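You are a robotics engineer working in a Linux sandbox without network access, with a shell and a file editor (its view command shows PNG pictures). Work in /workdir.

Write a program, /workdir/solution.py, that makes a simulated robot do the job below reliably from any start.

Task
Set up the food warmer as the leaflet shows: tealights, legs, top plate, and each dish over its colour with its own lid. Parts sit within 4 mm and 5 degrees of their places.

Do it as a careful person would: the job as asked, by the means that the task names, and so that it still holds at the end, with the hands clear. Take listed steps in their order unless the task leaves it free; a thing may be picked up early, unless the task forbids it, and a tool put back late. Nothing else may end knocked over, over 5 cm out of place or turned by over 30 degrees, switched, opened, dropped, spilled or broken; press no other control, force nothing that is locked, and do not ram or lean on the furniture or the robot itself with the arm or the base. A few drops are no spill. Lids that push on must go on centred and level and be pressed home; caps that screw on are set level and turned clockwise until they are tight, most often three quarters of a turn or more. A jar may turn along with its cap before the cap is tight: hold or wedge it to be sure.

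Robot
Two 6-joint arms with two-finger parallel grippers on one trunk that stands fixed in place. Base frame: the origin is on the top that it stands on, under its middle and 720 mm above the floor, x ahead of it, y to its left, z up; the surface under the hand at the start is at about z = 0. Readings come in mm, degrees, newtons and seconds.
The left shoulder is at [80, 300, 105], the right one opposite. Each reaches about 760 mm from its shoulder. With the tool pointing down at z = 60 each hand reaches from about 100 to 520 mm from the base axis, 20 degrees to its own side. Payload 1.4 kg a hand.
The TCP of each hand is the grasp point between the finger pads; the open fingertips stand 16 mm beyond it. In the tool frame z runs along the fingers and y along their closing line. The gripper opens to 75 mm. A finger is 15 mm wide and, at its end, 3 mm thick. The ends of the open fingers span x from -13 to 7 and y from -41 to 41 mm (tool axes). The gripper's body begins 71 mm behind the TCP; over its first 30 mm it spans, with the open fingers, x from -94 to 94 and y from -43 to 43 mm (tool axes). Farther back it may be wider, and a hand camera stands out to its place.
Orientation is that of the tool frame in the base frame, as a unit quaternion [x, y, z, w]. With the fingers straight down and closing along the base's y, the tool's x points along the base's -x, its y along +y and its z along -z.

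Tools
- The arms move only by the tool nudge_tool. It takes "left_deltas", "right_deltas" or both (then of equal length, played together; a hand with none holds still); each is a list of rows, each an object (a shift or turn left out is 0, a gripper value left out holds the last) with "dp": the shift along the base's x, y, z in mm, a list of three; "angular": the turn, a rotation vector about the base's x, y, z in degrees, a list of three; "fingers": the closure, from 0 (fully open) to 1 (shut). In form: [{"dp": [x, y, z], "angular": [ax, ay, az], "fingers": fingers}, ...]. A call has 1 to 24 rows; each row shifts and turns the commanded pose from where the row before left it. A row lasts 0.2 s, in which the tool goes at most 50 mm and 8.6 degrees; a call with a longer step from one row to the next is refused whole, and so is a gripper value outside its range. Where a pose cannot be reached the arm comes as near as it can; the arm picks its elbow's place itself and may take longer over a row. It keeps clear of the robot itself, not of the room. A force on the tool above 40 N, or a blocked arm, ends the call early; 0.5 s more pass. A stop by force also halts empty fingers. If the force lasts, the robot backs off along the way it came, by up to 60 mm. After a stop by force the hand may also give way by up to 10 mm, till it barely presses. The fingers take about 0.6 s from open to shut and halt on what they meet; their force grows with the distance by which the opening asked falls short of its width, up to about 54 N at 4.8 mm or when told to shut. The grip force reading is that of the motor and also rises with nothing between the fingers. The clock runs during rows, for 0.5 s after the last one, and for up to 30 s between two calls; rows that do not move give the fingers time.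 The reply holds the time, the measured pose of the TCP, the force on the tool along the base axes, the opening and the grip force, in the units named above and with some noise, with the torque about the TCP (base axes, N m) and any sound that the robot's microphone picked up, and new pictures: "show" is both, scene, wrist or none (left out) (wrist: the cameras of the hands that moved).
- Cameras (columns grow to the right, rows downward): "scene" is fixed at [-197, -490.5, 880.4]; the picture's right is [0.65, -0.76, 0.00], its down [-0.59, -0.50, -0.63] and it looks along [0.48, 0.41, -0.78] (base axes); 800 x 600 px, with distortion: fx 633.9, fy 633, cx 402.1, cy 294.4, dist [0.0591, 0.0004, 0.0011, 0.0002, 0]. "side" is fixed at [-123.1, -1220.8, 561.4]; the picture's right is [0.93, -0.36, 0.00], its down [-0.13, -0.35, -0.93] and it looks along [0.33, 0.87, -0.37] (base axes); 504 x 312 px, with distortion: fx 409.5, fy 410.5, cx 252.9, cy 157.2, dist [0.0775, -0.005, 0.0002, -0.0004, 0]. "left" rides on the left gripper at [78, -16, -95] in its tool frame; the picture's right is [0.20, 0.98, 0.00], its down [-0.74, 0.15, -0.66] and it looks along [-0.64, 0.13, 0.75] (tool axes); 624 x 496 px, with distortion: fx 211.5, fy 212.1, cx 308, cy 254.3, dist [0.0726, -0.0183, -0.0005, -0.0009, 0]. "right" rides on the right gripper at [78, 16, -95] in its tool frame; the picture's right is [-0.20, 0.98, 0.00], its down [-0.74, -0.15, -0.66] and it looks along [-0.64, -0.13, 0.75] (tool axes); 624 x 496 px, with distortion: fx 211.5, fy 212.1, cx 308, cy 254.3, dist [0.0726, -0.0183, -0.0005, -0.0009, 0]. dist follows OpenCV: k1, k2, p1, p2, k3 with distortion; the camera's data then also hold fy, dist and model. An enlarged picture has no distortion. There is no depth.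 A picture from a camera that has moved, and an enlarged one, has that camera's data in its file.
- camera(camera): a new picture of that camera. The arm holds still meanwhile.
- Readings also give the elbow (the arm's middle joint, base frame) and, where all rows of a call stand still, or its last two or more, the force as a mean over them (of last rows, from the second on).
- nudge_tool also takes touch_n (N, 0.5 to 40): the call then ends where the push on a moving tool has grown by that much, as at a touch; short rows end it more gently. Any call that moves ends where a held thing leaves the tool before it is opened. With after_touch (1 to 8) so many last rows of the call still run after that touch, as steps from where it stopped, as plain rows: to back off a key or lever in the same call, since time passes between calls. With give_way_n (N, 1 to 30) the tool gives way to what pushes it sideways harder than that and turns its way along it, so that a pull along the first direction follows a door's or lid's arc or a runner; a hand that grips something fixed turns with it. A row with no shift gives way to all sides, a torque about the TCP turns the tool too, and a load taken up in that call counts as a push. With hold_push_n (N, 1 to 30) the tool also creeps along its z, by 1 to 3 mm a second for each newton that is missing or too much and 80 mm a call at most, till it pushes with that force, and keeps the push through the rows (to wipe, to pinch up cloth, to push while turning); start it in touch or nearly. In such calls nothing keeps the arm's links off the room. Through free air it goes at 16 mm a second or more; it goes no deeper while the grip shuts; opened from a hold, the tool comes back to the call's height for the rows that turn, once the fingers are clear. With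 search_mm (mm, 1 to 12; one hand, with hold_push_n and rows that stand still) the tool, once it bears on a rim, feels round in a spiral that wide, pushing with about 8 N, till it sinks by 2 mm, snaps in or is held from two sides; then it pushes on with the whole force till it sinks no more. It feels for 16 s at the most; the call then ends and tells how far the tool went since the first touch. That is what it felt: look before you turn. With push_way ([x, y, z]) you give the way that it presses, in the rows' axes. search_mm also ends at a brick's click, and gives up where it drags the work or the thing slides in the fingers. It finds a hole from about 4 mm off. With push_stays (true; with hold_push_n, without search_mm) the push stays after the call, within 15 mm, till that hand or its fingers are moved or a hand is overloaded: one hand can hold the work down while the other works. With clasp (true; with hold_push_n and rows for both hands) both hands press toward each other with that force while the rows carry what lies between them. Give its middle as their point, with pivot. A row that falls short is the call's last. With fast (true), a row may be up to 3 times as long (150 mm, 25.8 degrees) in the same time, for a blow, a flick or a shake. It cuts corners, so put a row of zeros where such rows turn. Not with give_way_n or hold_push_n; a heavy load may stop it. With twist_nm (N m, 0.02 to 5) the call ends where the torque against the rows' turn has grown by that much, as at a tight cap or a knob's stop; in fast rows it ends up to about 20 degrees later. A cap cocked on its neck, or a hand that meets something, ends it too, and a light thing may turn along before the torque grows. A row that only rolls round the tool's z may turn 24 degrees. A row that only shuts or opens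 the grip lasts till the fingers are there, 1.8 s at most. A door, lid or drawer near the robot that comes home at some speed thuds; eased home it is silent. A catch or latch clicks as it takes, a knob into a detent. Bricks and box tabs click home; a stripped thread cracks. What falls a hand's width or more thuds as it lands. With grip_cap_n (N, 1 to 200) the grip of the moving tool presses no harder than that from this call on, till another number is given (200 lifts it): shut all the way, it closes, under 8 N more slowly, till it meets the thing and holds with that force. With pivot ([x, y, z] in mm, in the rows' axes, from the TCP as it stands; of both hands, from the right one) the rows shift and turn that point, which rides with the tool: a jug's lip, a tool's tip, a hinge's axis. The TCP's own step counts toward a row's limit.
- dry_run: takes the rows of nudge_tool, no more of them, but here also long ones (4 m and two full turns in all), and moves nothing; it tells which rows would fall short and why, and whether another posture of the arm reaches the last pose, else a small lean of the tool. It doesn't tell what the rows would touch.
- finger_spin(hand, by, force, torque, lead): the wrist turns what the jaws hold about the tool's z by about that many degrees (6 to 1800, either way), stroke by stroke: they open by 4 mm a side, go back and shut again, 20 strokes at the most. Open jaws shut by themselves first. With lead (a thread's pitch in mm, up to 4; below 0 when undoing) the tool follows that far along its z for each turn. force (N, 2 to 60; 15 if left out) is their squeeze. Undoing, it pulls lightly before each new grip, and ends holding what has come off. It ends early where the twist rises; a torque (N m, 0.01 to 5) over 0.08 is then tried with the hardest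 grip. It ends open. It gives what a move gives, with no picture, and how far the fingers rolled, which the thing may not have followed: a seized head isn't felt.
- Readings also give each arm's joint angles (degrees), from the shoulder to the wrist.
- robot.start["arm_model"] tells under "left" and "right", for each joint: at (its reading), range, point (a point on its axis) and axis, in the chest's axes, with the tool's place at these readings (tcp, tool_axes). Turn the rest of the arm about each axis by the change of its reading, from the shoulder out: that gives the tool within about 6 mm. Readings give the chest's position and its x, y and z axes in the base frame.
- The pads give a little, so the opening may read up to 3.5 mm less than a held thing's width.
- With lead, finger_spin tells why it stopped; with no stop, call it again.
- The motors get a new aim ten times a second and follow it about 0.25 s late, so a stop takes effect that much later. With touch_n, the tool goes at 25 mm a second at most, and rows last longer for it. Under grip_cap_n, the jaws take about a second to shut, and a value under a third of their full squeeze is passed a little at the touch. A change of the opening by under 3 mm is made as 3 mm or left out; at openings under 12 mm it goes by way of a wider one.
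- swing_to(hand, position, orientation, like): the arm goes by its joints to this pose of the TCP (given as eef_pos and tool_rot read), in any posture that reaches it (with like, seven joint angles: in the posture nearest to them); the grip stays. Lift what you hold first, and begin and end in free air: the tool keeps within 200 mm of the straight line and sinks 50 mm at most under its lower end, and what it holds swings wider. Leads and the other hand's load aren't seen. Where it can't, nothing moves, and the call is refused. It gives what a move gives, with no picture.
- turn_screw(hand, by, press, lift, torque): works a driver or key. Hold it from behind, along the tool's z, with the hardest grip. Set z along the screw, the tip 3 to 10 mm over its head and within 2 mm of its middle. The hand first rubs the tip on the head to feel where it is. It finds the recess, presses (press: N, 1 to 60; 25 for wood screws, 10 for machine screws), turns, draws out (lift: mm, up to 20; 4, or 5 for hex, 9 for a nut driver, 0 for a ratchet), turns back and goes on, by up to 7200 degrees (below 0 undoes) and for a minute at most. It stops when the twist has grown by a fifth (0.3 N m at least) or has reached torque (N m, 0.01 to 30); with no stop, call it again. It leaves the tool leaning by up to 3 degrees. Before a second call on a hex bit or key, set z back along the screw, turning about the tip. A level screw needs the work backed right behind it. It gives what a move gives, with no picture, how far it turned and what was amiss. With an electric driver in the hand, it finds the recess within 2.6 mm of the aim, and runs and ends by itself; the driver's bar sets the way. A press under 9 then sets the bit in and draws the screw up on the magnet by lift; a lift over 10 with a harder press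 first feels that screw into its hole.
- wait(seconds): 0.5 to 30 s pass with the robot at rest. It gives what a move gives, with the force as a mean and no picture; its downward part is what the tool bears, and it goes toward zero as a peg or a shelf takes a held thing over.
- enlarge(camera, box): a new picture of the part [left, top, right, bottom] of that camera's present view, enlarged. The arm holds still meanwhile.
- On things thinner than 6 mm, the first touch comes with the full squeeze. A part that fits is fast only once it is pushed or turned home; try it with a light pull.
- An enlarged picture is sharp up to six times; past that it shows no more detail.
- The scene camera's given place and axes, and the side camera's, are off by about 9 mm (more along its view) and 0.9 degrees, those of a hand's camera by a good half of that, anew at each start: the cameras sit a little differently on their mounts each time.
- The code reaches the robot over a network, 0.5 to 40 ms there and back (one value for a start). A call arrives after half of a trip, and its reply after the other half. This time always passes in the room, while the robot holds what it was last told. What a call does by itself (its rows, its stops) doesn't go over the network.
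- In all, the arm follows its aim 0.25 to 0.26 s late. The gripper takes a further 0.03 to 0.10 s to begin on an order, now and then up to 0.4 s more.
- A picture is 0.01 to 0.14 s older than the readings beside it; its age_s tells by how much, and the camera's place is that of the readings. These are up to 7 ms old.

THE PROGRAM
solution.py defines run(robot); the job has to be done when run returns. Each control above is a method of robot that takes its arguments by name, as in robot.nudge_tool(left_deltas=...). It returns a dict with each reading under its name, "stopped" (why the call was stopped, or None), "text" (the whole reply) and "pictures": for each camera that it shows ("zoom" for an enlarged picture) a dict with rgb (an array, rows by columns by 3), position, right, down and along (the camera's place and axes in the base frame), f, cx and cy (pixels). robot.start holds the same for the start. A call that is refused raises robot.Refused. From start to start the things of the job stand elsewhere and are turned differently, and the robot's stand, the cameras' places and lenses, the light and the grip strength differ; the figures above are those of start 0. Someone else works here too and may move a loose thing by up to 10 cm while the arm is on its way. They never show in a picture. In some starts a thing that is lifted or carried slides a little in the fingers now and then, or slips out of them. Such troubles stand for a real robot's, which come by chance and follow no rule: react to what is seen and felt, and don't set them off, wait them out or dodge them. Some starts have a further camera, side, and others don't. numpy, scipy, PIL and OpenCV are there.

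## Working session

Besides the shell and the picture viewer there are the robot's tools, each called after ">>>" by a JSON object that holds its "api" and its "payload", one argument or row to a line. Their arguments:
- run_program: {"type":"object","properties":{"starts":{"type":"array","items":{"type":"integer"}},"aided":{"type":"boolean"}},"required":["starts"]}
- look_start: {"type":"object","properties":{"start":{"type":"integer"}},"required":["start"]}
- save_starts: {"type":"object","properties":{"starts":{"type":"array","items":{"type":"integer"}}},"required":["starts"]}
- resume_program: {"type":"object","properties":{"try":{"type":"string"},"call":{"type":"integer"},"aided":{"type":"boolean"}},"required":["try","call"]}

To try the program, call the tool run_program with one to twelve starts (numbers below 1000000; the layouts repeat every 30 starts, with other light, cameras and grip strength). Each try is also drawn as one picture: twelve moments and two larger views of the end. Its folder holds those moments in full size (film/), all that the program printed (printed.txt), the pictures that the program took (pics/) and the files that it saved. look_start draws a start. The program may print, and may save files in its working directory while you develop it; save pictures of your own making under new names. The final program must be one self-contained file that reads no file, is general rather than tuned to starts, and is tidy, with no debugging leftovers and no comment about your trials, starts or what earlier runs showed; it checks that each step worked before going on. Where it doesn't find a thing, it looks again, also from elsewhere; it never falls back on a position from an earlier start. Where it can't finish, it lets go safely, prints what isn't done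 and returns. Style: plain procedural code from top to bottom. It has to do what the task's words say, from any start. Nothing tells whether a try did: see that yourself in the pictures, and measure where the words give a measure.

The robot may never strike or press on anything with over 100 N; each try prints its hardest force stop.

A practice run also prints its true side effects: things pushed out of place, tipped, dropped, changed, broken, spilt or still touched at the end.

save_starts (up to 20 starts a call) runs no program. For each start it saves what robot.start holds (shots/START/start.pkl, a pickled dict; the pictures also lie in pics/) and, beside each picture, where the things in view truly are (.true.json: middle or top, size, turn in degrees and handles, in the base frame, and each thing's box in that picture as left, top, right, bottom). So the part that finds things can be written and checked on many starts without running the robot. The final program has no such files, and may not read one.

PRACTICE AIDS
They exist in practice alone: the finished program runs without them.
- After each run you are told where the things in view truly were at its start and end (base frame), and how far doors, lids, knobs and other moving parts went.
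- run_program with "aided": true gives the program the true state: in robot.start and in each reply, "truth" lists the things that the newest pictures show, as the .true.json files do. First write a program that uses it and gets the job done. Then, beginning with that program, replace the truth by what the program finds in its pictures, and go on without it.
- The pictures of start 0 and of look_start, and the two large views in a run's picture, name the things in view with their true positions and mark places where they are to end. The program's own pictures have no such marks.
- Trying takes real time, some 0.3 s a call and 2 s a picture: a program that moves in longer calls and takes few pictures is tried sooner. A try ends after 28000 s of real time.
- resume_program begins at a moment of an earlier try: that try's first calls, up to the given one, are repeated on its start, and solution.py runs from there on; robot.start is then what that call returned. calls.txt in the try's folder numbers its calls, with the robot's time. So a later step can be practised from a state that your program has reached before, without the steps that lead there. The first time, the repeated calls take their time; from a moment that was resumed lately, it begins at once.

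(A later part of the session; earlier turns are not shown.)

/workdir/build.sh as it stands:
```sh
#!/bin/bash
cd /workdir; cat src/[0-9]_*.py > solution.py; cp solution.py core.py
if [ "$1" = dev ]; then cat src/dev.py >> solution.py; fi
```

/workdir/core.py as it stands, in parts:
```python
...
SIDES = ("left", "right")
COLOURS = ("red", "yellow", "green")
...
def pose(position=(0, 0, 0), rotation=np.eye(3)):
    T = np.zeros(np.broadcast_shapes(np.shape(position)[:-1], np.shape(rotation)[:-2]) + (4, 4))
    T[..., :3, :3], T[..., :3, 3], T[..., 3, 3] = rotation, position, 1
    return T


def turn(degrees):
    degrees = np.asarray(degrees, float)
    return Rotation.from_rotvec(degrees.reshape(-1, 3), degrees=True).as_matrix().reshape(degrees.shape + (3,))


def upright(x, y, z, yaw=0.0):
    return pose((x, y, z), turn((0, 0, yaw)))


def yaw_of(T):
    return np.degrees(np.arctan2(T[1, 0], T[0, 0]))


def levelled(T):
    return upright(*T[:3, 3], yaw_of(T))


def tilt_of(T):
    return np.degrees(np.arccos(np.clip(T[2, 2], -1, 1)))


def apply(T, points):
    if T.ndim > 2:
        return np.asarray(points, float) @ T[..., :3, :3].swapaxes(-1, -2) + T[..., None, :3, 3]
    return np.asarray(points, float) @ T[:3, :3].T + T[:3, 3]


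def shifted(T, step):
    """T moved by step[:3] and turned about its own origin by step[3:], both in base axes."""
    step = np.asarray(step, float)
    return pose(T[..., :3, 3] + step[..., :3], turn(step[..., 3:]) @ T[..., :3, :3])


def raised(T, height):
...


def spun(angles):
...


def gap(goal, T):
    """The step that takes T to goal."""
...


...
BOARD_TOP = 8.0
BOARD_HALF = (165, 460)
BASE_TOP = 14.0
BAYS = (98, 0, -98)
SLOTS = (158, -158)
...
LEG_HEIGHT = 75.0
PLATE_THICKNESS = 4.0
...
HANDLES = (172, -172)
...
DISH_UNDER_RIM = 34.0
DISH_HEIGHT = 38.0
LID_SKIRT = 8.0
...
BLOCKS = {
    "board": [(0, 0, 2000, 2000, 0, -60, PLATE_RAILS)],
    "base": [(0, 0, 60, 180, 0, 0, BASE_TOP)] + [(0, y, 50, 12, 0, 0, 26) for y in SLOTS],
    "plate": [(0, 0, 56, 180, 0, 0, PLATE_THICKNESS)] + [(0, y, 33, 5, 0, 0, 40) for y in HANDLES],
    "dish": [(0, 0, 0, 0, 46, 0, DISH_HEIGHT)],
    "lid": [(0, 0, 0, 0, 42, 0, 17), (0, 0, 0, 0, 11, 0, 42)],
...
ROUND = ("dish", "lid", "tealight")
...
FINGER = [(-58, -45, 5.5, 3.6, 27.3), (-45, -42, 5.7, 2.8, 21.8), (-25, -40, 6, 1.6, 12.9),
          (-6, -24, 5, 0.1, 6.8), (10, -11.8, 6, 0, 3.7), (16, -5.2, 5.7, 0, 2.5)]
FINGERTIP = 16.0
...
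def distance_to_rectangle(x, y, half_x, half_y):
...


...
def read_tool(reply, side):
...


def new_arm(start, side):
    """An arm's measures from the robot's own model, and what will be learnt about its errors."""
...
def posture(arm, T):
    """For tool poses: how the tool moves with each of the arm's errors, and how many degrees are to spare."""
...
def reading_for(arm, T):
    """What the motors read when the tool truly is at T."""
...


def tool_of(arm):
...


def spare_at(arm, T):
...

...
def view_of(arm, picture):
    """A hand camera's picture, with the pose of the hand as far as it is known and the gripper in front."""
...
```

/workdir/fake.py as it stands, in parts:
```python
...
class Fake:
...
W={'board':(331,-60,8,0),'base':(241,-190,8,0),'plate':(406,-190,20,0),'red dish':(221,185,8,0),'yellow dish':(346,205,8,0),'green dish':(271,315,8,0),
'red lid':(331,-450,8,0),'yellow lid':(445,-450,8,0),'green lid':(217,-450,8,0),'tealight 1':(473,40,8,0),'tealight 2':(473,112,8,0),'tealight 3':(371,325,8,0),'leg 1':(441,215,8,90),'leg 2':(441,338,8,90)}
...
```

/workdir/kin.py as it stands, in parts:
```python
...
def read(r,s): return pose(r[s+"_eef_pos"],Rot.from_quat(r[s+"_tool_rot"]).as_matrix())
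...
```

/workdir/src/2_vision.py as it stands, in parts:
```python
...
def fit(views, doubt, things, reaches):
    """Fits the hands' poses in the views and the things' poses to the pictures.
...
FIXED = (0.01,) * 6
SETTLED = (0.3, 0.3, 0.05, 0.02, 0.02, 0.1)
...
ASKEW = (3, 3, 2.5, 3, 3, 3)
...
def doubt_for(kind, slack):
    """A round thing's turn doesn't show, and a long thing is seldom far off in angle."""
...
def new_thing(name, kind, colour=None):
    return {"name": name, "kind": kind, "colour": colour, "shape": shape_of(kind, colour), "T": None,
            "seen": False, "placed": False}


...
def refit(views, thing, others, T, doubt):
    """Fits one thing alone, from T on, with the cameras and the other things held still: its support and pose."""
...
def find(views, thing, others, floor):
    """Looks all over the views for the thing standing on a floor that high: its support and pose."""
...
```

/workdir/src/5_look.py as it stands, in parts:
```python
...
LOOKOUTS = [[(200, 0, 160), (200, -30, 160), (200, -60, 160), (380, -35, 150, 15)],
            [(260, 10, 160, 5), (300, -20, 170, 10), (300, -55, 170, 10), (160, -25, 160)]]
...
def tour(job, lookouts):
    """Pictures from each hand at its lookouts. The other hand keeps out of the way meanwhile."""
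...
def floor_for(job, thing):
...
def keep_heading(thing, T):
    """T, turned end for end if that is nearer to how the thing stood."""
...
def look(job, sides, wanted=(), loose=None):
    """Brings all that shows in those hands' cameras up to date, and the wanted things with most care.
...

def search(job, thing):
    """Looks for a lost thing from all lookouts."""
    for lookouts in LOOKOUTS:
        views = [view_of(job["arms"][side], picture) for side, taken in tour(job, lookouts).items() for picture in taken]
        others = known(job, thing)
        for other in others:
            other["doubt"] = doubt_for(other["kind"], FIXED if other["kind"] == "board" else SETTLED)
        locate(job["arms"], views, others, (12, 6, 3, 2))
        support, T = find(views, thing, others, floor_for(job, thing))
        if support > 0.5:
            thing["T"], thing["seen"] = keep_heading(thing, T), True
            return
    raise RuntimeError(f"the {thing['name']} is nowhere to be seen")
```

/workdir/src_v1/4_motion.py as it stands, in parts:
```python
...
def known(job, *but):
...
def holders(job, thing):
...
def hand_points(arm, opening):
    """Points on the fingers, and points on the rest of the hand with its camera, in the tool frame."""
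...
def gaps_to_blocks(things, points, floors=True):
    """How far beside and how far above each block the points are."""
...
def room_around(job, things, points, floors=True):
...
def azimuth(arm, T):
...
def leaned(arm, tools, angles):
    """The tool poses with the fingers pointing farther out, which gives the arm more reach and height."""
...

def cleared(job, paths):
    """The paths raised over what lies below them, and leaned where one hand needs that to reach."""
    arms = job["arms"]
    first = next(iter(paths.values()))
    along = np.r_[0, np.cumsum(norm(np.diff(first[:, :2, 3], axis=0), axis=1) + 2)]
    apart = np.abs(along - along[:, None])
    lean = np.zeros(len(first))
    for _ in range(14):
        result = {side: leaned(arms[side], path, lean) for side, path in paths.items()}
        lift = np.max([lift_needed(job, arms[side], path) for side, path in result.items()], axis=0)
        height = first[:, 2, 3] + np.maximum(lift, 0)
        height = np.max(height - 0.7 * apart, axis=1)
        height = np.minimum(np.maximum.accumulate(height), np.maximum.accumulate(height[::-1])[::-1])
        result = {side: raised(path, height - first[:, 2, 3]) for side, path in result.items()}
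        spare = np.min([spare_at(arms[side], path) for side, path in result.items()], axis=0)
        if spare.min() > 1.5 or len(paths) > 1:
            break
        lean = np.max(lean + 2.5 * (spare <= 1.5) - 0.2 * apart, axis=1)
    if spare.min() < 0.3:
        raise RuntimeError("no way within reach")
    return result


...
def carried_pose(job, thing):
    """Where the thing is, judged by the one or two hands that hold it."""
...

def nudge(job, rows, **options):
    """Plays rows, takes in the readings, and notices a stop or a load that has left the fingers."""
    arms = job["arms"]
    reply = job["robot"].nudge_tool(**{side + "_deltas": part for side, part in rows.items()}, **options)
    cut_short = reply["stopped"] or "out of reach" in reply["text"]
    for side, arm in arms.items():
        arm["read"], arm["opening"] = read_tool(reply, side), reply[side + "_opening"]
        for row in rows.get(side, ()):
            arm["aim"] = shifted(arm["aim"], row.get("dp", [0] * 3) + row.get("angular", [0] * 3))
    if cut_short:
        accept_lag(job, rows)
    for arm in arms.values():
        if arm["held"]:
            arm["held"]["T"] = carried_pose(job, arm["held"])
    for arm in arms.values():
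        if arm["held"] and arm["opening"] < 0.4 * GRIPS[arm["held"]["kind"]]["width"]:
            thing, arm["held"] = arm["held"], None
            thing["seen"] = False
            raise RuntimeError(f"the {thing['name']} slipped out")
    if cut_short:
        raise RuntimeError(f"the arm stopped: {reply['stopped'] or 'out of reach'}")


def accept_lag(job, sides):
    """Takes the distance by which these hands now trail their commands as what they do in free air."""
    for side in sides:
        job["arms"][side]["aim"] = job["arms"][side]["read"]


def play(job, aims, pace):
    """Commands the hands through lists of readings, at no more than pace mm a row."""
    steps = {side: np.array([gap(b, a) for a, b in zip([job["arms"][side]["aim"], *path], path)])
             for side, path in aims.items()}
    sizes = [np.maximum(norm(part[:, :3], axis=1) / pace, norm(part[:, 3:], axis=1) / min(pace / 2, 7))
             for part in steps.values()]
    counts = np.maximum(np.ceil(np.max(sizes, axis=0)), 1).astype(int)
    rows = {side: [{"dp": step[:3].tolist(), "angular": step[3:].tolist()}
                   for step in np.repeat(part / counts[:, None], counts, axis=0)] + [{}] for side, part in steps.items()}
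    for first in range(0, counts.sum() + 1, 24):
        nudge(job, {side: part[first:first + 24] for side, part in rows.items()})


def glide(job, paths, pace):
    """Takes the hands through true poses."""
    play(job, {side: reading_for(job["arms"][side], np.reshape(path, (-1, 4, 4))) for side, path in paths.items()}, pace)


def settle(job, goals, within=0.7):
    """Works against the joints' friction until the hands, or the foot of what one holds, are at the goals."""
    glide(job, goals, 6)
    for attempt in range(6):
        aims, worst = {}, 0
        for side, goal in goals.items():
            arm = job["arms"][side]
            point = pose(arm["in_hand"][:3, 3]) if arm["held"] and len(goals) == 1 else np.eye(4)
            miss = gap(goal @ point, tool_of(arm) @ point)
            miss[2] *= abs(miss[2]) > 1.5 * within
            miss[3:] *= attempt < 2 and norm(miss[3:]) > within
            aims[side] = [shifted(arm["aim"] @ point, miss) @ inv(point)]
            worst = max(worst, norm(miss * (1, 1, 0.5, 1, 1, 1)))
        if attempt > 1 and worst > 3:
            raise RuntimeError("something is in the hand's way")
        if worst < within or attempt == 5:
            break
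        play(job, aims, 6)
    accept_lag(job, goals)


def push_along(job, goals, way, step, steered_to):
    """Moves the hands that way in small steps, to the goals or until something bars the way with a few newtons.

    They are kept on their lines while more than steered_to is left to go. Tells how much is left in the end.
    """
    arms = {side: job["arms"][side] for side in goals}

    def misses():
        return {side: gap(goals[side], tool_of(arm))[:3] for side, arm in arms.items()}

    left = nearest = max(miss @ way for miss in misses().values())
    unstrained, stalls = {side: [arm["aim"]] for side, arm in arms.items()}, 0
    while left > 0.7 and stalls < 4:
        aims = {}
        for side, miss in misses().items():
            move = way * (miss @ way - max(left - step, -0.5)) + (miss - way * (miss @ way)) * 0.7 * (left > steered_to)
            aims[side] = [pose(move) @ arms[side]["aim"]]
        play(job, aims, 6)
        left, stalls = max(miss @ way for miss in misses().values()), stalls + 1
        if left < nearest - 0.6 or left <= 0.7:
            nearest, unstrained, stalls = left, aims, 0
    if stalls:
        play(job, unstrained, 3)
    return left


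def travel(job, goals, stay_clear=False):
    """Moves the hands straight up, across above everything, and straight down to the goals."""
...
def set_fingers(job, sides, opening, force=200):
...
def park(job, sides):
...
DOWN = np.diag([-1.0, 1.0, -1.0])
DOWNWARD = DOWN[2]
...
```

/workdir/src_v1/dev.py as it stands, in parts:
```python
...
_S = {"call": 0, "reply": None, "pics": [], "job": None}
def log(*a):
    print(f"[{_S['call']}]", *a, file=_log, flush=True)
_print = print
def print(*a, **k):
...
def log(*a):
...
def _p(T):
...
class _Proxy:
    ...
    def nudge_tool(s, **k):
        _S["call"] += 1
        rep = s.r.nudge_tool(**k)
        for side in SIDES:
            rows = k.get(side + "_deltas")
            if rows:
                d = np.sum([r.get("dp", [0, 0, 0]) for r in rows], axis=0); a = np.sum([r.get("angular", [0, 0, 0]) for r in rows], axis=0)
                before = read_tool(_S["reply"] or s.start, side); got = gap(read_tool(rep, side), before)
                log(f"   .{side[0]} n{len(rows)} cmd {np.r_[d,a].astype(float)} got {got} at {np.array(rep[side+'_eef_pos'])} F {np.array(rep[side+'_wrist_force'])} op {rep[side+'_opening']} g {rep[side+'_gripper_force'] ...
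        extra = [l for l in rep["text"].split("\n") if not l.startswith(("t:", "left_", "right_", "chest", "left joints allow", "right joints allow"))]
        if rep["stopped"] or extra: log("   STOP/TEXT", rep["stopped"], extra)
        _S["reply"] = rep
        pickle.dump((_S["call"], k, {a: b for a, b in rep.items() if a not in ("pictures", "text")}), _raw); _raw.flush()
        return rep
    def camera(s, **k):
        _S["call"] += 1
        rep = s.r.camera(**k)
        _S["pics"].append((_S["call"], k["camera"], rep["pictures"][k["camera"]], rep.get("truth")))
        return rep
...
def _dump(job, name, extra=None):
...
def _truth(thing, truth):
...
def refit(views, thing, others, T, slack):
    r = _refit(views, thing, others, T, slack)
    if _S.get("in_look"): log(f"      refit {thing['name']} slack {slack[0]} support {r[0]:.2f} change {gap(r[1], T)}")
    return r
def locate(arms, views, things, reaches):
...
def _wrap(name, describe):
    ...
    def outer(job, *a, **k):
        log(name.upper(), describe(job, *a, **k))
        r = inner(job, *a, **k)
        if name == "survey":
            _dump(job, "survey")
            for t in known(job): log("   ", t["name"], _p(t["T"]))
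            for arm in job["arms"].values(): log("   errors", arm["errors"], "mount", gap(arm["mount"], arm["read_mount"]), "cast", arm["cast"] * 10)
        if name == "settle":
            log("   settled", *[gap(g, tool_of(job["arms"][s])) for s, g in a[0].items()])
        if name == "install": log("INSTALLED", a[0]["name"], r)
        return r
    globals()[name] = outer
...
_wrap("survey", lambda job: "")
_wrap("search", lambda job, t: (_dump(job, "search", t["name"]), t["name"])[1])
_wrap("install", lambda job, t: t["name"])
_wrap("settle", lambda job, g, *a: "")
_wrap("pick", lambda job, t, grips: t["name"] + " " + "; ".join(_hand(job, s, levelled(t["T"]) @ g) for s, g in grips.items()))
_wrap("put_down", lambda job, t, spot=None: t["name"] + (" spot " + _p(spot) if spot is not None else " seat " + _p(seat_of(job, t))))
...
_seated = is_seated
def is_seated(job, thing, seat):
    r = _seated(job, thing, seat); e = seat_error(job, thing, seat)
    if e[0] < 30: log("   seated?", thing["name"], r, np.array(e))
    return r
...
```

```bash
cd /workdir && python3 - <<'E'
import re
p='src/4_motion.py'; s=open(p).read()

s=s.replace('''def cleared(job, paths):''','''def within_reach(arm, readings):
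    """The poses, each leaned as far as the arm needs to get there."""
    for _ in range(30):
        short = posture(arm, readings)[1] < 1
        if not short.any():
            break
        readings = leaned(arm, readings, 0.5 * short)
    return readings


def cleared(job, paths):''')
s=s.replace("    if spare.min() < 0.3:\n","    if spare.min() < -3:\n")

old=s[s.index('def nudge(job'):s.index('def accept_lag')]
new='''def nudge(job, rows, **options):
    """Plays rows, takes in the readings, and notices a stop or a load that has left the fingers."""
    arms = job["arms"]
    reply = job["robot"].nudge_tool(**{side + "_deltas": part for side, part in rows.items()}, **options)
    stop = reply["stopped"] or ("out of reach" if "out of reach" in reply["text"] else None)
    if stop:
        reply = job["robot"].wait(seconds=1.5)
    for side, arm in arms.items():
        arm["read"], arm["opening"] = read_tool(reply, side), reply[side + "_opening"]
        for row in rows.get(side, ()):
            arm["aim"] = shifted(arm["aim"], row.get("dp", [0] * 3) + row.get("angular", [0] * 3))
    if stop:
        accept_lag(job, rows)
    for arm in arms.values():
        if arm["held"]:
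            arm["held"]["T"] = carried_pose(job, arm["held"])
    for arm in arms.values():
        if arm["held"] and arm["opening"] < 0.4 * GRIPS[arm["held"]["kind"]]["width"]:
            stop = f"the {arm['held']['name']} slipped out of the {arm['side']} hand"
            arm["held"]["seen"], arm["held"] = False, None
    if stop:
        raise RuntimeError(stop)


'''
s=s.replace(old,new)

s=s.replace('''    steps = {side: np.array([gap(b, a) for a, b in zip([job["arms"][side]["aim"], *path], path)])
             for side, path in aims.items()}
''','''    steps = {}
    for side, path in aims.items():
        arm = job["arms"][side]
        path = [arm["aim"], *within_reach(arm, np.reshape(path, (-1, 4, 4)))]
        steps[side] = np.array([gap(b, a) for a, b in zip(path, path[1:])])
''')
s=s.replace('''    play(job, {side: reading_for(job["arms"][side], np.reshape(path, (-1, 4, 4))) for side, path in paths.items()}, pace)
''','''    play(job, {side: reading_for(job["arms"][side], np.asarray(path)) for side, path in paths.items()}, pace)
''')

old=s[s.index('def settle(job'):s.index('def push_along')]
new='''def settle(job, goals, within=0.7):
    """Works against the joints' friction until the hands, or the foot of what one holds, are at the goals."""
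    arms = {side: job["arms"][side] for side in goals}
    glide(job, goals, 6)
    for attempt in range(6):
        aims, worst = {}, 0
        for side, arm in arms.items():
            if norm(np.minimum(gap(arm["aim"], arm["read"])[:3], (100, 100, 0))) > 7:
                glide(job, {side: raised(tool_of(arm), 6) for side, arm in arms.items()}, 6)
                raise RuntimeError("something is in the hand's way")
            point = pose(arm["in_hand"][:3, 3]) if arm["held"] and len(goals) == 1 else np.eye(4)
            miss = gap(goals[side] @ point, tool_of(arm) @ point)
            miss[2] *= abs(miss[2]) > 1.5 * within
            miss[3:] *= attempt < 2 and norm(miss[3:]) > within
            worst = max(worst, norm(miss * (1, 1, 0.5, 1, 1, 1)))
            aims[side] = shifted(arm["aim"] @ point, np.clip(miss, -3, 3)) @ inv(point)
        if worst < within or attempt == 5:
            break
        play(job, aims, 6)
    accept_lag(job, goals)


'''
s=s.replace(old,new)
s=s.replace('{side: [arm["aim"]] for side, arm in arms.items()}, 0','{side: arm["aim"] for side, arm in arms.items()}, 0')
s=s.replace("while left > 0.7 and stalls < 4:","while left > 0.7 and stalls * step < 7:")
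s=s.replace('aims[side] = [pose(move) @ arms[side]["aim"]]','aims[side] = pose(move) @ arms[side]["aim"]')
open(p,'w').write(s)

p='src/5_look.py'; s=open(p).read()
old=s[s.index('def search(job, thing)'):]
new='''def search(job, lost):
    """Looks for lost things from all lookouts, first where they were and then everywhere."""
    for lookouts in LOOKOUTS:
        lost = [thing for thing in lost if not thing["seen"]]
        if not lost:
            break
        pictures = tour(job, lookouts)
        views = [view_of(job["arms"][side], picture) for side in SIDES for picture in pictures[side]]
        others = known(job, *lost)
        for other in others:
            other["doubt"] = doubt_for(other["kind"], FIXED if other is job["board"] else SETTLED)
        locate(job["arms"], views, others, (12, 6, 3, 2))
        for thing in lost:
            there = refit(views, thing, others, thing["T"], doubt_for(thing["kind"], ASKEW))
            support, T = max(there, find(views, thing, others, floor_for(job, thing)), key=lambda entry: entry[0])
            if support > 0.5:
                thing["T"], thing["seen"] = keep_heading(thing, T), True
                others.append(thing)


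'''
s=s.replace(old,new)
open(p,'w').write(s)
E
cat > src/6_job.py <<'E'
# ---------------------------------------------------------------------------------------------------- choosing grips

# How each part is held: its width there, the opening that passes over it, how far beside its middle, how far the
# fingers may be canted toward that side, how high above its foot their tips end, the place along them that meets
# it, and the squeeze. Last, how far above its seat it first meets what guides it.
GRIPS = {kind: dict(zip(("width", "open", "beside", "cants", "tips", "pad", "force", "guided"), row)) for kind, *row in (
    ("tealight", 38, 52, (0,), (0,), 5.5, 10, 14, 5),
    ("leg", 14, 32, (0,), (0,), 34, 0, 30, 12),
    ("plate", 9, 36, HANDLES, range(-18, 19, 6), 20, 0, 200, 15),
    ("dish", 11, 27, (40.3, -40.3), (-7,), 30, 12, 30, 34),
    ("lid", 21, 40, (0,), (0,), 24, 3, 22, 8))}
HOVER = 6
# A tealight's ring is a close fit. It goes in with one edge dipped and is then slid along until that edge abuts.
DIP = pose((3.5, 0, 4.2), turn((0, -11, 0)))
LIFT_OFF = 20
ARM_RADIUS = 62


def grips_on(kind):
    """Leans, and for each the tool's pose in the part's frame."""
    grip = GRIPS[kind]
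    for lean, cant, beside in product(range(0, 33, 4), grip["cants"], grip["beside"]):
        rotation = turn((cant * np.sign(beside), 0, 0)) @ turn((0, -lean, 0)) @ DOWN
        lowest = min((rotation @ (x, 0, FINGERTIP))[2] for x in FINGER[-1][1:3])
        place = (0, beside) - rotation[:2, 2] * grip["pad"]
        yield np.hypot(lean, cant - np.mean(grip["cants"])), pose((*place, grip["tips"] - lowest), rotation)


def spins_of(kind):
    return spun(np.arange(0, 360, 6 if kind in ROUND else 180))


def entry_of(kind):
    return DIP if kind == "tealight" else np.eye(4)


def stance(T):
    return levelled(T) if tilt_of(T) < 4 else T


def approach_height(kind):
    """How far above its grip the hand is clear of the part."""
    return max(block[-1] for block in BLOCKS[kind]) - GRIPS[kind]["tips"] + 10


def merit(job, arm, thing, tools, rise):
    """How well each tool pose suits the arm, there and that much higher: reach, room and an easy wrist."""
    spare = np.minimum(spare_at(arm, tools), spare_at(arm, raised(tools, rise)))
    heading = np.degrees(np.arctan2(-tools[:, 1, 0], -tools[:, 0, 0]))
    roll = np.abs((heading - azimuth(arm, tools) + 180) % 360 - 180)
    able = (spare > 0) & (roll < 105) & (tools[:, 1, 3] * arm["outward"] > 105 - abs(arm["foot"][1]))
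    room = np.zeros(len(tools))
    if able.any():
        fingers, rest = hand_points(arm, GRIPS[thing["kind"]]["open"])
        fingers, rest = apply(tools[able], fingers), apply(tools[able], rest)
        room[able] = np.min([2 * room_around(job, known(job, thing), fingers, floors=False),
                             room_around(job, known(job, thing), rest),
                             norm(rest[..., :2] - arm["foot"], axis=-1).min(axis=-1) - ARM_RADIUS], axis=0)
    ease = np.minimum(room, 8) + np.minimum(room, 25) / 8 + np.minimum(spare, 8) - (roll / 35) ** 2
    return np.where(able & (room > 3), ease - 6 * np.maximum(2.5 - spare, 0), -np.inf)


def best_grip(job, side, thing, start, seat):
    """The merit and the pose on the thing of the hand's best grip for taking it from start to seat."""
    arm, kind = job["arms"][side], thing["kind"]
    climb = max(LIFT_OFF, (seat[2, 3] - start[2, 3] + 32) * (kind == "plate"))
    best = (-np.inf, None)
    for lean, grip in grips_on(kind):
        options = spins_of(kind) @ grip
        tools = stance(start) @ options
        taking = merit(job, arm, thing, tools, climb)
        for failed in thing["failed_grips"]:
            taking -= 10 * (norm(tools[:, :3, :3] - failed[:3, :3], axis=(1, 2)) < 0.6) * (start is thing["T"])
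        setting = merit(job, arm, thing, seat @ spins_of(kind) @ entry_of(kind) @ grip, GRIPS[kind]["guided"] + HOVER + 8)
        total = taking + (setting if kind == "plate" else setting.max()) - (0.4 if seat[2, 3] < BOARD_TOP + 5 else 0.6) * lean
        if total.max() > best[0]:
            best = (total.max(), options[total.argmax()])
    return best


def free_spots(job, thing):
    """Places on the bare board where the thing can stand and both hands come near, the handiest first."""
    if thing["kind"] == "plate":
        return [keep_heading(thing, thing["home"])]
    board = job["board"]["T"]
    points = np.mgrid[100:450:10, -200:201:10, 0:1].reshape(3, -1).T + (0, 0, board[2, 3])
    taken = known(job, thing) + [dict(other, T=other["home"]) for other in known(job) if other["kind"] in ("leg", "plate")]
    room = gaps_to_blocks([other for other in taken if other["kind"] != "board"], points)[0].min(axis=0)
    room = np.minimum(room, 15 - distance_to_rectangle(*apply(inv(board), points).T[:2], *BOARD_HALF))
    room -= np.abs(thing["shape"]["points"][:, :2]).max()
    reach = np.max([norm(points[:, :2] - arm["foot"], axis=1) for arm in job["arms"].values()], axis=0)
    spots = []
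    for i in np.argsort(reach - 2 * np.minimum(room, 45)):
        if room[i] > 20 and len(spots) < 4 and all(norm(points[i] - spot[:3, 3]) > 25 for spot in spots):
            spots.append(upright(*points[i], 90))
    return spots


def plan(job, thing):
    """The grips for the thing's next move, and a spot to hand it over at if no hand can bring it all the way."""
    seat = seat_of(job, thing)
    direct = {side: best_grip(job, side, thing, thing["T"], seat) for side in SIDES}
    if thing["kind"] == "plate":
        if all(grip is not None for _, grip in direct.values()):
            return {side: grip for side, (_, grip) in direct.items()}, None
        raise RuntimeError("the plate's handles are out of reach")
    side = max(SIDES, key=lambda name: direct[name][0])
    options = [(direct[side][0], side, direct[side][1], None)]
    for spot in free_spots(job, thing) if direct[side][0] < 29 else []:
        onward = max(best_grip(job, side, thing, spot, seat)[0] for side in SIDES)
        for side in SIDES:
            worth, grip = best_grip(job, side, thing, thing["T"], spot)
            options.append((min(worth, onward) - 3, side, grip, spot))
    worth, side, grip, spot = max(options, key=lambda option: option[0])
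    if worth == -np.inf:
        raise RuntimeError(f"no hand can get at the {thing['name']}")
    return {side: grip}, spot


# ---------------------------------------------------------------------------------------------------- the job

def seat_of(job, thing):
    """Where the thing belongs: on what bears it as that now stands, and within its play nearest to its true place."""
    if thing["kind"] == "plate":
        a, b = (apply(leg["T"], (0, 0, LEG_HEIGHT)) for leg in thing["rests_on"])
        seat = keep_heading(thing, upright(*(a + b) / 2, np.degrees(np.arctan2(b[0] - a[0], a[1] - b[1]))))
    else:
        support = levelled(thing["rests_on"][0]["T"])
        seat = (keep_heading(job["base"], support) if thing["kind"] == "dish" else support) @ pose(thing["offset"])
    pull = (apply(job["base"]["T"], (0, thing["along"], 0)) - seat[:3, 3]) * (1, 1, 0)
    return pose(pull * 0.8 / max(norm(pull), 1.6)) @ seat


def seat_error(thing, seat):
    """How far the thing is from the seat: sideways, in height, and in angle."""
    miss = gap(keep_heading(thing, seat), thing["T"])
    return norm(miss[:2]), -miss[2], tilt_of(thing["T"]) if thing["kind"] in ROUND else norm(miss[3:])


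def is_seated(thing, seat):
    """A dish that hangs level at the right height can only be in its hole."""
    beside, height, angle = seat_error(thing, seat)
    return thing["seen"] and beside < (8 if thing["kind"] == "dish" else 3.2) and abs(height) < 2.5 and angle < 4


def hands_for(job, thing, T):
    """The poses of the hands that hold the thing, for it to be at T."""
    return {side: T @ inv(job["arms"][side]["in_hand"]) for side in holders(job, thing)}


def rise(job, sides, height):
    glide(job, {side: raised(tool_of(job["arms"][side]), height) for side in sides}, 6)


def pick(job, thing, grips):
    """Takes the thing with those grips and lifts it off."""
    kind, arms = thing["kind"], job["arms"]
    width = GRIPS[kind]["width"]
    park(job, [side for side in SIDES if side not in grips or len(grips) > 1])
    set_fingers(job, grips, GRIPS[kind]["open"])

    def hands(height):
        return {side: stance(thing["T"]) @ pose((0, 0, height)) @ grip for side, grip in grips.items()}

    expected = thing["T"]
    for side, goal in hands(approach_height(kind)).items():
        travel(job, {side: goal})
    if tilt_of(thing["T"]) < 0.3:
        look(job, grips, [thing])
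    else:
        look(job, grips, loose=thing)
    change = gap(thing["T"], expected)
    if norm(change[:3]) > 8 or norm(change[3:]) > 8:
        raise RuntimeError(f"the {thing['name']} has been moved")
    if is_seated(thing, seat_of(job, thing)):
        return
    thing["failed_grips"] += hands(0).values()
    settle(job, hands(approach_height(kind) - 6), 1.5)
    settle(job, hands(0), 0.9)
    set_fingers(job, grips, 0, GRIPS[kind]["force"])
    if not all(width - 5 < arms[side]["opening"] < width + 4 for side in grips):
        set_fingers(job, grips, GRIPS[kind]["open"])
        glide(job, hands(approach_height(kind)), 6)
        raise RuntimeError(f"the fingers missed the {thing['name']}")
    thing["failed_grips"] = []
    for side in grips:
        if kind in ROUND:
            thing["T"] = thing["T"] @ spun(yaw_of(inv(thing["T"]) @ tool_of(arms[side])) + 180)
        arms[side]["held"], arms[side]["in_hand"] = thing, inv(tool_of(arms[side])) @ thing["T"]
    rise(job, grips, LIFT_OFF)
    look(job, grips)


def let_go(job, thing):
    """Opens the fingers and takes the hands up clear of the thing."""
    sides = holders(job, thing)
    for side in sides:
        job["arms"][side]["held"] = None
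    set_fingers(job, sides, GRIPS[thing["kind"]]["open"])
    rise(job, sides, min(approach_height(thing["kind"]), 45))


def put_down(job, thing, spot=None):
    """Brings the held thing to its seat, or to a spot on the board, lowers it in, and lets go."""
    kind, sides = thing["kind"], holders(job, thing)
    guided = GRIPS[kind]["guided"] if spot is None else 2
    supports = thing["rests_on"] if spot is None else []
    entry = entry_of(kind) if spot is None else np.eye(4)
    release = DISH_UNDER_RIM - GRIPS[kind]["tips"] if kind == "dish" and spot is None else 0
    spin = np.eye(4)

    def seat():
        return (seat_of(job, thing) if spot is None else spot) @ spin

    def over_seat(height):
        return hands_for(job, thing, raised(seat() @ entry, height))

    if len(sides) == 1:
        arm = job["arms"][sides[0]]
        worth = merit(job, arm, thing, seat() @ spins_of(kind) @ entry @ inv(arm["in_hand"]), guided + HOVER)
        if worth.max() == -np.inf:
            raise RuntimeError(f"the {thing['name']} can't be set down as it is held")
        spin = spins_of(kind)[worth.argmax()]
    travel(job, over_seat(guided + HOVER + 2))
    for _ in range(4):
        for _ in range(4):
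            look(job, sides, supports)
            miss = gap(raised(seat() @ entry, guided + HOVER), thing["T"])
            if norm(miss * (1, 1, 0.3, 0.6, 0.6, 0.6)) < 2.5:
                break
            if norm(miss[:2]) > 12:
                travel(job, over_seat(guided + HOVER + 2))
            settle(job, over_seat(guided + HOVER), 1.2)
        settle(job, over_seat(guided + 2))
        if release == 0 or push_along(job, over_seat(release + 12), DOWNWARD, 5, 8) < 3:
            short = push_along(job, over_seat(release), DOWNWARD, 2, guided * (entry is not DIP))
            if short < (2.8 if release == 0 else 8):
                break
        glide(job, over_seat(guided + HOVER), 6)
    else:
        for support in supports:
            support["seen"] = support["placed"] = False
        raise RuntimeError(f"the {thing['name']} won't go in")
    if entry is DIP:
        way = -seat()[:3, 0]
        slid = {side: pose(5.5 * way) @ goal for side, goal in over_seat(max(short, 0)).items()}
        push_along(job, slid, way, 1.8, 0)
    let_go(job, thing)
    thing["T"] = seat() if entry is DIP else upright(*thing["T"][:2, 3], seat()[2, 3], yaw_of(thing["T"]))
    look(job, sides, supports, loose=thing)
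    if is_seated(thing, seat()):
        thing["T"] = upright(*thing["T"][:2, 3], seat()[2, 3], yaw_of(thing["T"]))


def attempt(job, step, *arguments):
    """Takes a step, and says so if it goes wrong. Tells whether it went well."""
    try:
        step(job, *arguments)
    except (RuntimeError, job["robot"].Refused) as trouble:
        print(f"Setback: {trouble}.")
        return False
    return True


def lay_down(job, thing):
    """Lowers the held thing where it is until something bears it, and lets go."""
    foot = apply(thing["T"], thing["shape"]["points"])[:, 2].min()
    push_along(job, hands_for(job, thing, raised(thing["T"], -foot)), DOWNWARD, 4, 0)
    let_go(job, thing)
    thing["seen"] = False


def set_aside(job, thing):
    """Stands the thing on the board again if it is still held."""
    for spot in free_spots(job, thing) if holders(job, thing) else []:
        if len(holders(job, thing)) == (2 if thing["kind"] == "plate" else 1):
            attempt(job, put_down, thing, spot)
    if holders(job, thing) and not attempt(job, lay_down, thing):
        attempt(job, let_go, thing)


def move_on(job, thing):
    """Finds what is lost, and brings the thing to its seat or nearer to the hand that can."""
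    lost = [other for other in known(job) if not other["seen"] and not other["placed"]]
    search(job, lost)
    for other in lost:
        other["seen"] = other["seen"] or other is not thing
    if not thing["seen"]:
        raise RuntimeError(f"the {thing['name']} is nowhere to be seen")
    if not is_seated(thing, seat_of(job, thing)):
        grips, spot = plan(job, thing)
        pick(job, thing, grips)
        if holders(job, thing):
            put_down(job, thing, spot)
    thing["placed"] = is_seated(thing, seat_of(job, thing))


def assign_places(job):
    """Notes for each part what bears it and where, and returns the parts in the leaflet's order."""
    def every(kind):
        return [thing for thing in job["things"] if thing["kind"] == kind]

    base, plate = job["base"], every("plate")[0]
    order = []
    for kind, places in (("tealight", BAYS), ("leg", SLOTS)):
        from_the_right = sorted(places, key=lambda y: apply(base["T"], (0, y, 0))[1])
        for thing, y in zip(sorted(every(kind), key=lambda thing: thing["T"][1, 3]), from_the_right):
            thing.update(rests_on=[base], along=y, offset=(0, y, BASE_TOP))
            order.append(thing)
    plate.update(rests_on=every("leg"), along=0)
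    dishes, lids = [], []
    for colour, y in zip(base["colour"], BAYS):
        dish, lid = (next(thing for thing in every(kind) if thing["colour"] == colour) for kind in ("dish", "lid"))
        dish.update(rests_on=[plate], along=y, offset=(0, y, PLATE_THICKNESS - DISH_UNDER_RIM))
        lid.update(rests_on=[dish], along=y, offset=(0, 0, DISH_HEIGHT - LID_SKIRT))
        dishes.append(dish)
        lids.append(lid)
    return order + [plate] + dishes + lids


def build(job):
    """Always works on the first part that isn't in its place, until none is left or one has had too many tries."""
    order, tries = assign_places(job), []
    while thing := next((part for part in order if not part["placed"]), None):
        tries.append(thing["name"])
        if tries.count(thing["name"]) > 9:
            raise RuntimeError(f"giving up on the {thing['name']}")
        attempt(job, move_on, thing)
        set_aside(job, thing)


def new_job(robot):
    things = [new_thing(kind, kind) for kind in ("board", "base", "plate")]
    things += [new_thing(f"{colour} {kind}", kind, colour) for kind in ("dish", "lid") for colour in COLOURS]
    things += [new_thing(f"{kind} {n + 1}", kind) for kind, count in (("leg", 2), ("tealight", 3)) for n in range(count)]
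    return {"robot": robot, "arms": {side: new_arm(robot.start, side) for side in SIDES},
            "things": things, "board": things[0], "base": things[1]}


def run(robot):
    job = new_job(robot)
    if attempt(job, survey):
        attempt(job, build)
    for side in SIDES:
        attempt(job, park, [side])
    undone = [thing["name"] for thing in job["things"][2:] if not thing["placed"]]
    print("Not in place: " + ", ".join(undone) if undone else "The food warmer is set up.")
E
sed -i 's/"seen": False, "placed": False}/"seen": False, "placed": False, "failed_grips": []}/' src/2_vision.py
python3 - <<'E'
p='/workdir/src/dev.py'; s=open(p).read()
s=s.replace('''"left joints allow", "right joints allow"))]''','''"left joints allow", "right joints allow", "head pan"))]''')
s=s.replace('''slack {slack[0]} support''','''slack {np.sqrt(slack[2,2]):.1f}/{np.sqrt(slack[0,0]):.1f} support''')
s=s.replace('''    def camera(s, **k):''','''    def wait(s, **k):
        _S["call"] += 1
        rep = s.r.wait(**k); _S["reply"] = rep
        log("   wait", rep["left_opening"], rep["right_opening"], [l for l in rep["text"].split("\\n") if not l.startswith(("t:", "left", "right", "chest", "head pan"))])
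        return rep
    def camera(s, **k):''')
s=s.replace('''        if name == "install": log("INSTALLED", a[0]["name"], r)
''','''        if name == "move_on" and a[0]["placed"]: log("INSTALLED", a[0]["name"])
        if name == "search" and a[0]:
            _dump(job, "searched", [t["name"] for t in a[0]])
            for t in a[0]: log("   FOUND?", t["name"], t["seen"], _p(t["T"]), *{_truth(t, p[3]) for p in _S["pics"]})
            del _S["pics"][:]
''')
s=s.replace('''        log(name.upper(), describe(job, *a, **k))
''','''        if name != "search" or a[0]: log(name.upper(), describe(job, *a, **k))
''')
s=s.replace('''(_dump(job, "search", t["name"]), t["name"])[1])''','''(_dump(job, "search", [x["name"] for x in t]), [x["name"] for x in t])[1])''')
s=s.replace('_wrap("install", lambda job, t: t["name"])','_wrap("move_on", lambda job, t: t["name"])')
s=s.replace('levelled(t["T"]) @ g','stance(t["T"]) @ g')
s=s.replace('''def is_seated(job, thing, seat):
    r = _seated(job, thing, seat); e = seat_error(job, thing, seat)''','''def is_seated(thing, seat):
    r = _seated(thing, seat); e = seat_error(thing, seat)''')
s=s.replace('''def log(*a):
    print(f"[{_S['call']}]", *a, file=_log, flush=True)
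_print''','_print')
open(p,'w').write(s)
E
cat > plan_test.py <<'E'
"""Whole job on the kinematic stand-in with sampled arm errors."""
import sys,io,contextlib
from fake import *
core.look=lambda *a,**k:None
rng=np.random.default_rng(int(sys.argv[1]));scale=float(sys.argv[3]) if len(sys.argv)>3 else 1
import fake
for n in range(int(sys.argv[2])):
    robot=Fake(0);job=fake.job=new_job(robot)
    for t in job['things']: t['T']=t['home']=upright(*W[t['name']]);t['seen']=True
    job['base']['colour']=list(COLOURS)
    for a in job['arms'].values(): a['errors'][:9]=rng.normal(size=9)*(0.7,0.4,0.6,3,1.5,1.8,3,3,2)*scale
    cur={};hist=[]
    def pick_(job,t,g,f=pick):
        robot.width=GRIPS[t['kind']]['width'];hist.append(t['name'][0]+t['name'].split()[-1][0]+''.join(s[0].upper() for s in g));f(job,t,g)
    core.pick=pick_;o=io.StringIO();t0=time.time()
    with contextlib.redirect_stdout(o): park(job,SIDES);ok=attempt(job,core.build)
    msgs=o.getvalue().strip().split('\n')
    print(ok,*[a['errors'][1:4].sum().round(1) for a in job['arms'].values()],' '.join(hist),robot.calls,f'{time.time()-t0:.0f}s',len(msgs),sorted(set(m[:60] for m in msgs))[-3:],flush=True)
E
./build.sh; export OMP_NUM_THREADS=1 OPENBLAS_NUM_THREADS=1; (python3 plan_test.py 1 10 > tmp/a.txt 2>&1 & python3 plan_test.py 2 10 1.5 > tmp/b.txt 2>&1; wait); cat tmp/a.txt tmp/b.txt | cut -c1-260
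```

```text
True -3.4 -1.9 t1L t1R t2L t2R t3L l1L l1R l2L l2R ppLR rdR ydL ydR gdL gdR rlR ylR glR 381 27s 1 ['']
True -0.9 6.6 t1L t1R t2L t2R t3L l1L l1R l2L ppLR rdR ydL ydR gdL gdR rlR ylR glR 360 22s 1 ['']
True -0.2 1.5 t1L t1R t2L t2R t3L l1L l1R l2L ppLR rdR ydL ydR gdL gdR rlR ylR glR 360 21s 1 ['']
True 0.1 0.5 t1L t1R t2L t2R t3L l1L l1R l2L ppLR rdR ydL ydR gdL gdR rlR ylR glR 360 21s 1 ['']
True 3.1 1.3 t1L t1R t2L t2R t3L l1L l1R l2L ppLR rdR ydL ydR gdL gdR rlR ylR glR 360 19s 1 ['']
True -0.7 -0.1 t1L t1R t2L t2R t3L l1L l1R l2L ppLR rdR ydL ydR gdL gdR rlR ylR glR 360 24s 1 ['']
True -0.0 4.6 t1L t1R t2L t2R t3L l1L l1R l2L ppLR rdR ydL ydR gdL gdR rlR ylR glR 360 21s 1 ['']
True -1.8 -0.7 t1L t1R t2L t2R t3L l1L l1R l2L ppLR rdR ydL ydR gdL gdR rlR ylR glR 360 24s 1 ['']
True 1.0 -2.7 t1L t1R t2L t2R t3L l1L l1R l2L ppLR rdL ydL ydR gdL gdR rlR ylR glR 358 23s 1 ['']
True 2.5 -4.9 t1L t1R t2L t2R t3L l1L l1R l2L ppLR rdL ydL ydR gdL gdR rlR ylR glR 358 24s 1 ['']
True -11.7 -1.2 t1L t1R t2L t2R t3L l1L l1R l2L l2R ppLR rdR ydL ydR gdL gdR rlR ylR glR 383 27s 1 ['']
True 1.1 1.4 t1L t1R t2L t2R t3L l1L l1R l2L ppLR rdR ydL ydR gdL gdR rlR ylR glR 360 22s 1 ['']
True -2.4 -7.4 t1L t1R t2L t2R t3L l1L l1R l2L ppLR rdL ydL ydR gdL gdR rlR ylR glR 362 32s 1 ['']
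True 4.0 -7.5 t1L t1R t2L t2R t3L l1L l1R l2L ppLR rdL ydL ydR gdL gdR rlR ylR glR 355 31s 1 ['']
True -5.4 -3.0 t1L t1R t2L t2R t3L l1L l1R l2L l2R ppLR rdR ydL ydR gdL gdR rlR ylR glR 381 27s 1 ['']
True -4.0 0.6 t1L t1R t2L t2R t3L l1L l1R l2L l2R ppLR rdR ydL ydR gdL gdR rlR ylR glR 377 23s 1 ['']
True -4.1 -2.9 t1L t1R t2L t2R t3L l1L l1R l2L l2R ppLR rdR ydL ydR gdL gdR rlR ylR glR 381 27s 1 ['']
True -4.2 3.5 t1L t1R t2L t2R t3L l1L l1R l2L ppLR rdR ydL ydR gdL gdR rlR ylR glR 360 20s 1 ['']
True 7.3 0.9 t1L t1R t2L t2R t3L l1L l1R l2L ppLR rdL ydL ydR gdL gdR rlR ylR glR 357 19s 1 ['']
True -1.7 4.1 t1L t1R t2L t2R t3L l1L l1R l2L ppLR rdR ydL ydR gdL gdR rlR ylR glR 360 19s 1 ['']
```

```bash
cd /workdir && python3 - <<'E'
p='src/6_job.py'; s=open(p).read()
s=s.replace('''    if not is_seated(thing, seat_of(job, thing)):
        grips, spot = plan(job, thing)
''','''    loaded = any(other["placed"] and thing in other["rests_on"] for other in job["things"])
    if not loaded and not is_seated(thing, seat_of(job, thing)):
        grips, spot = plan(job, thing)
''')
s=s.replace('''    thing["placed"] = is_seated(thing, seat_of(job, thing))
''','''    thing["placed"] = loaded or is_seated(thing, seat_of(job, thing))
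''')
open(p,'w').write(s)
E
./build.sh dev; python3 plan_test.py 3 1
```

```text
True -2.5 -1.0 t1L t1R t2L t2R t3L l1L l1R l2L ppLR rdR ydL ydR gdL gdR rlR ylR glR 360 24s 1 ['']
```

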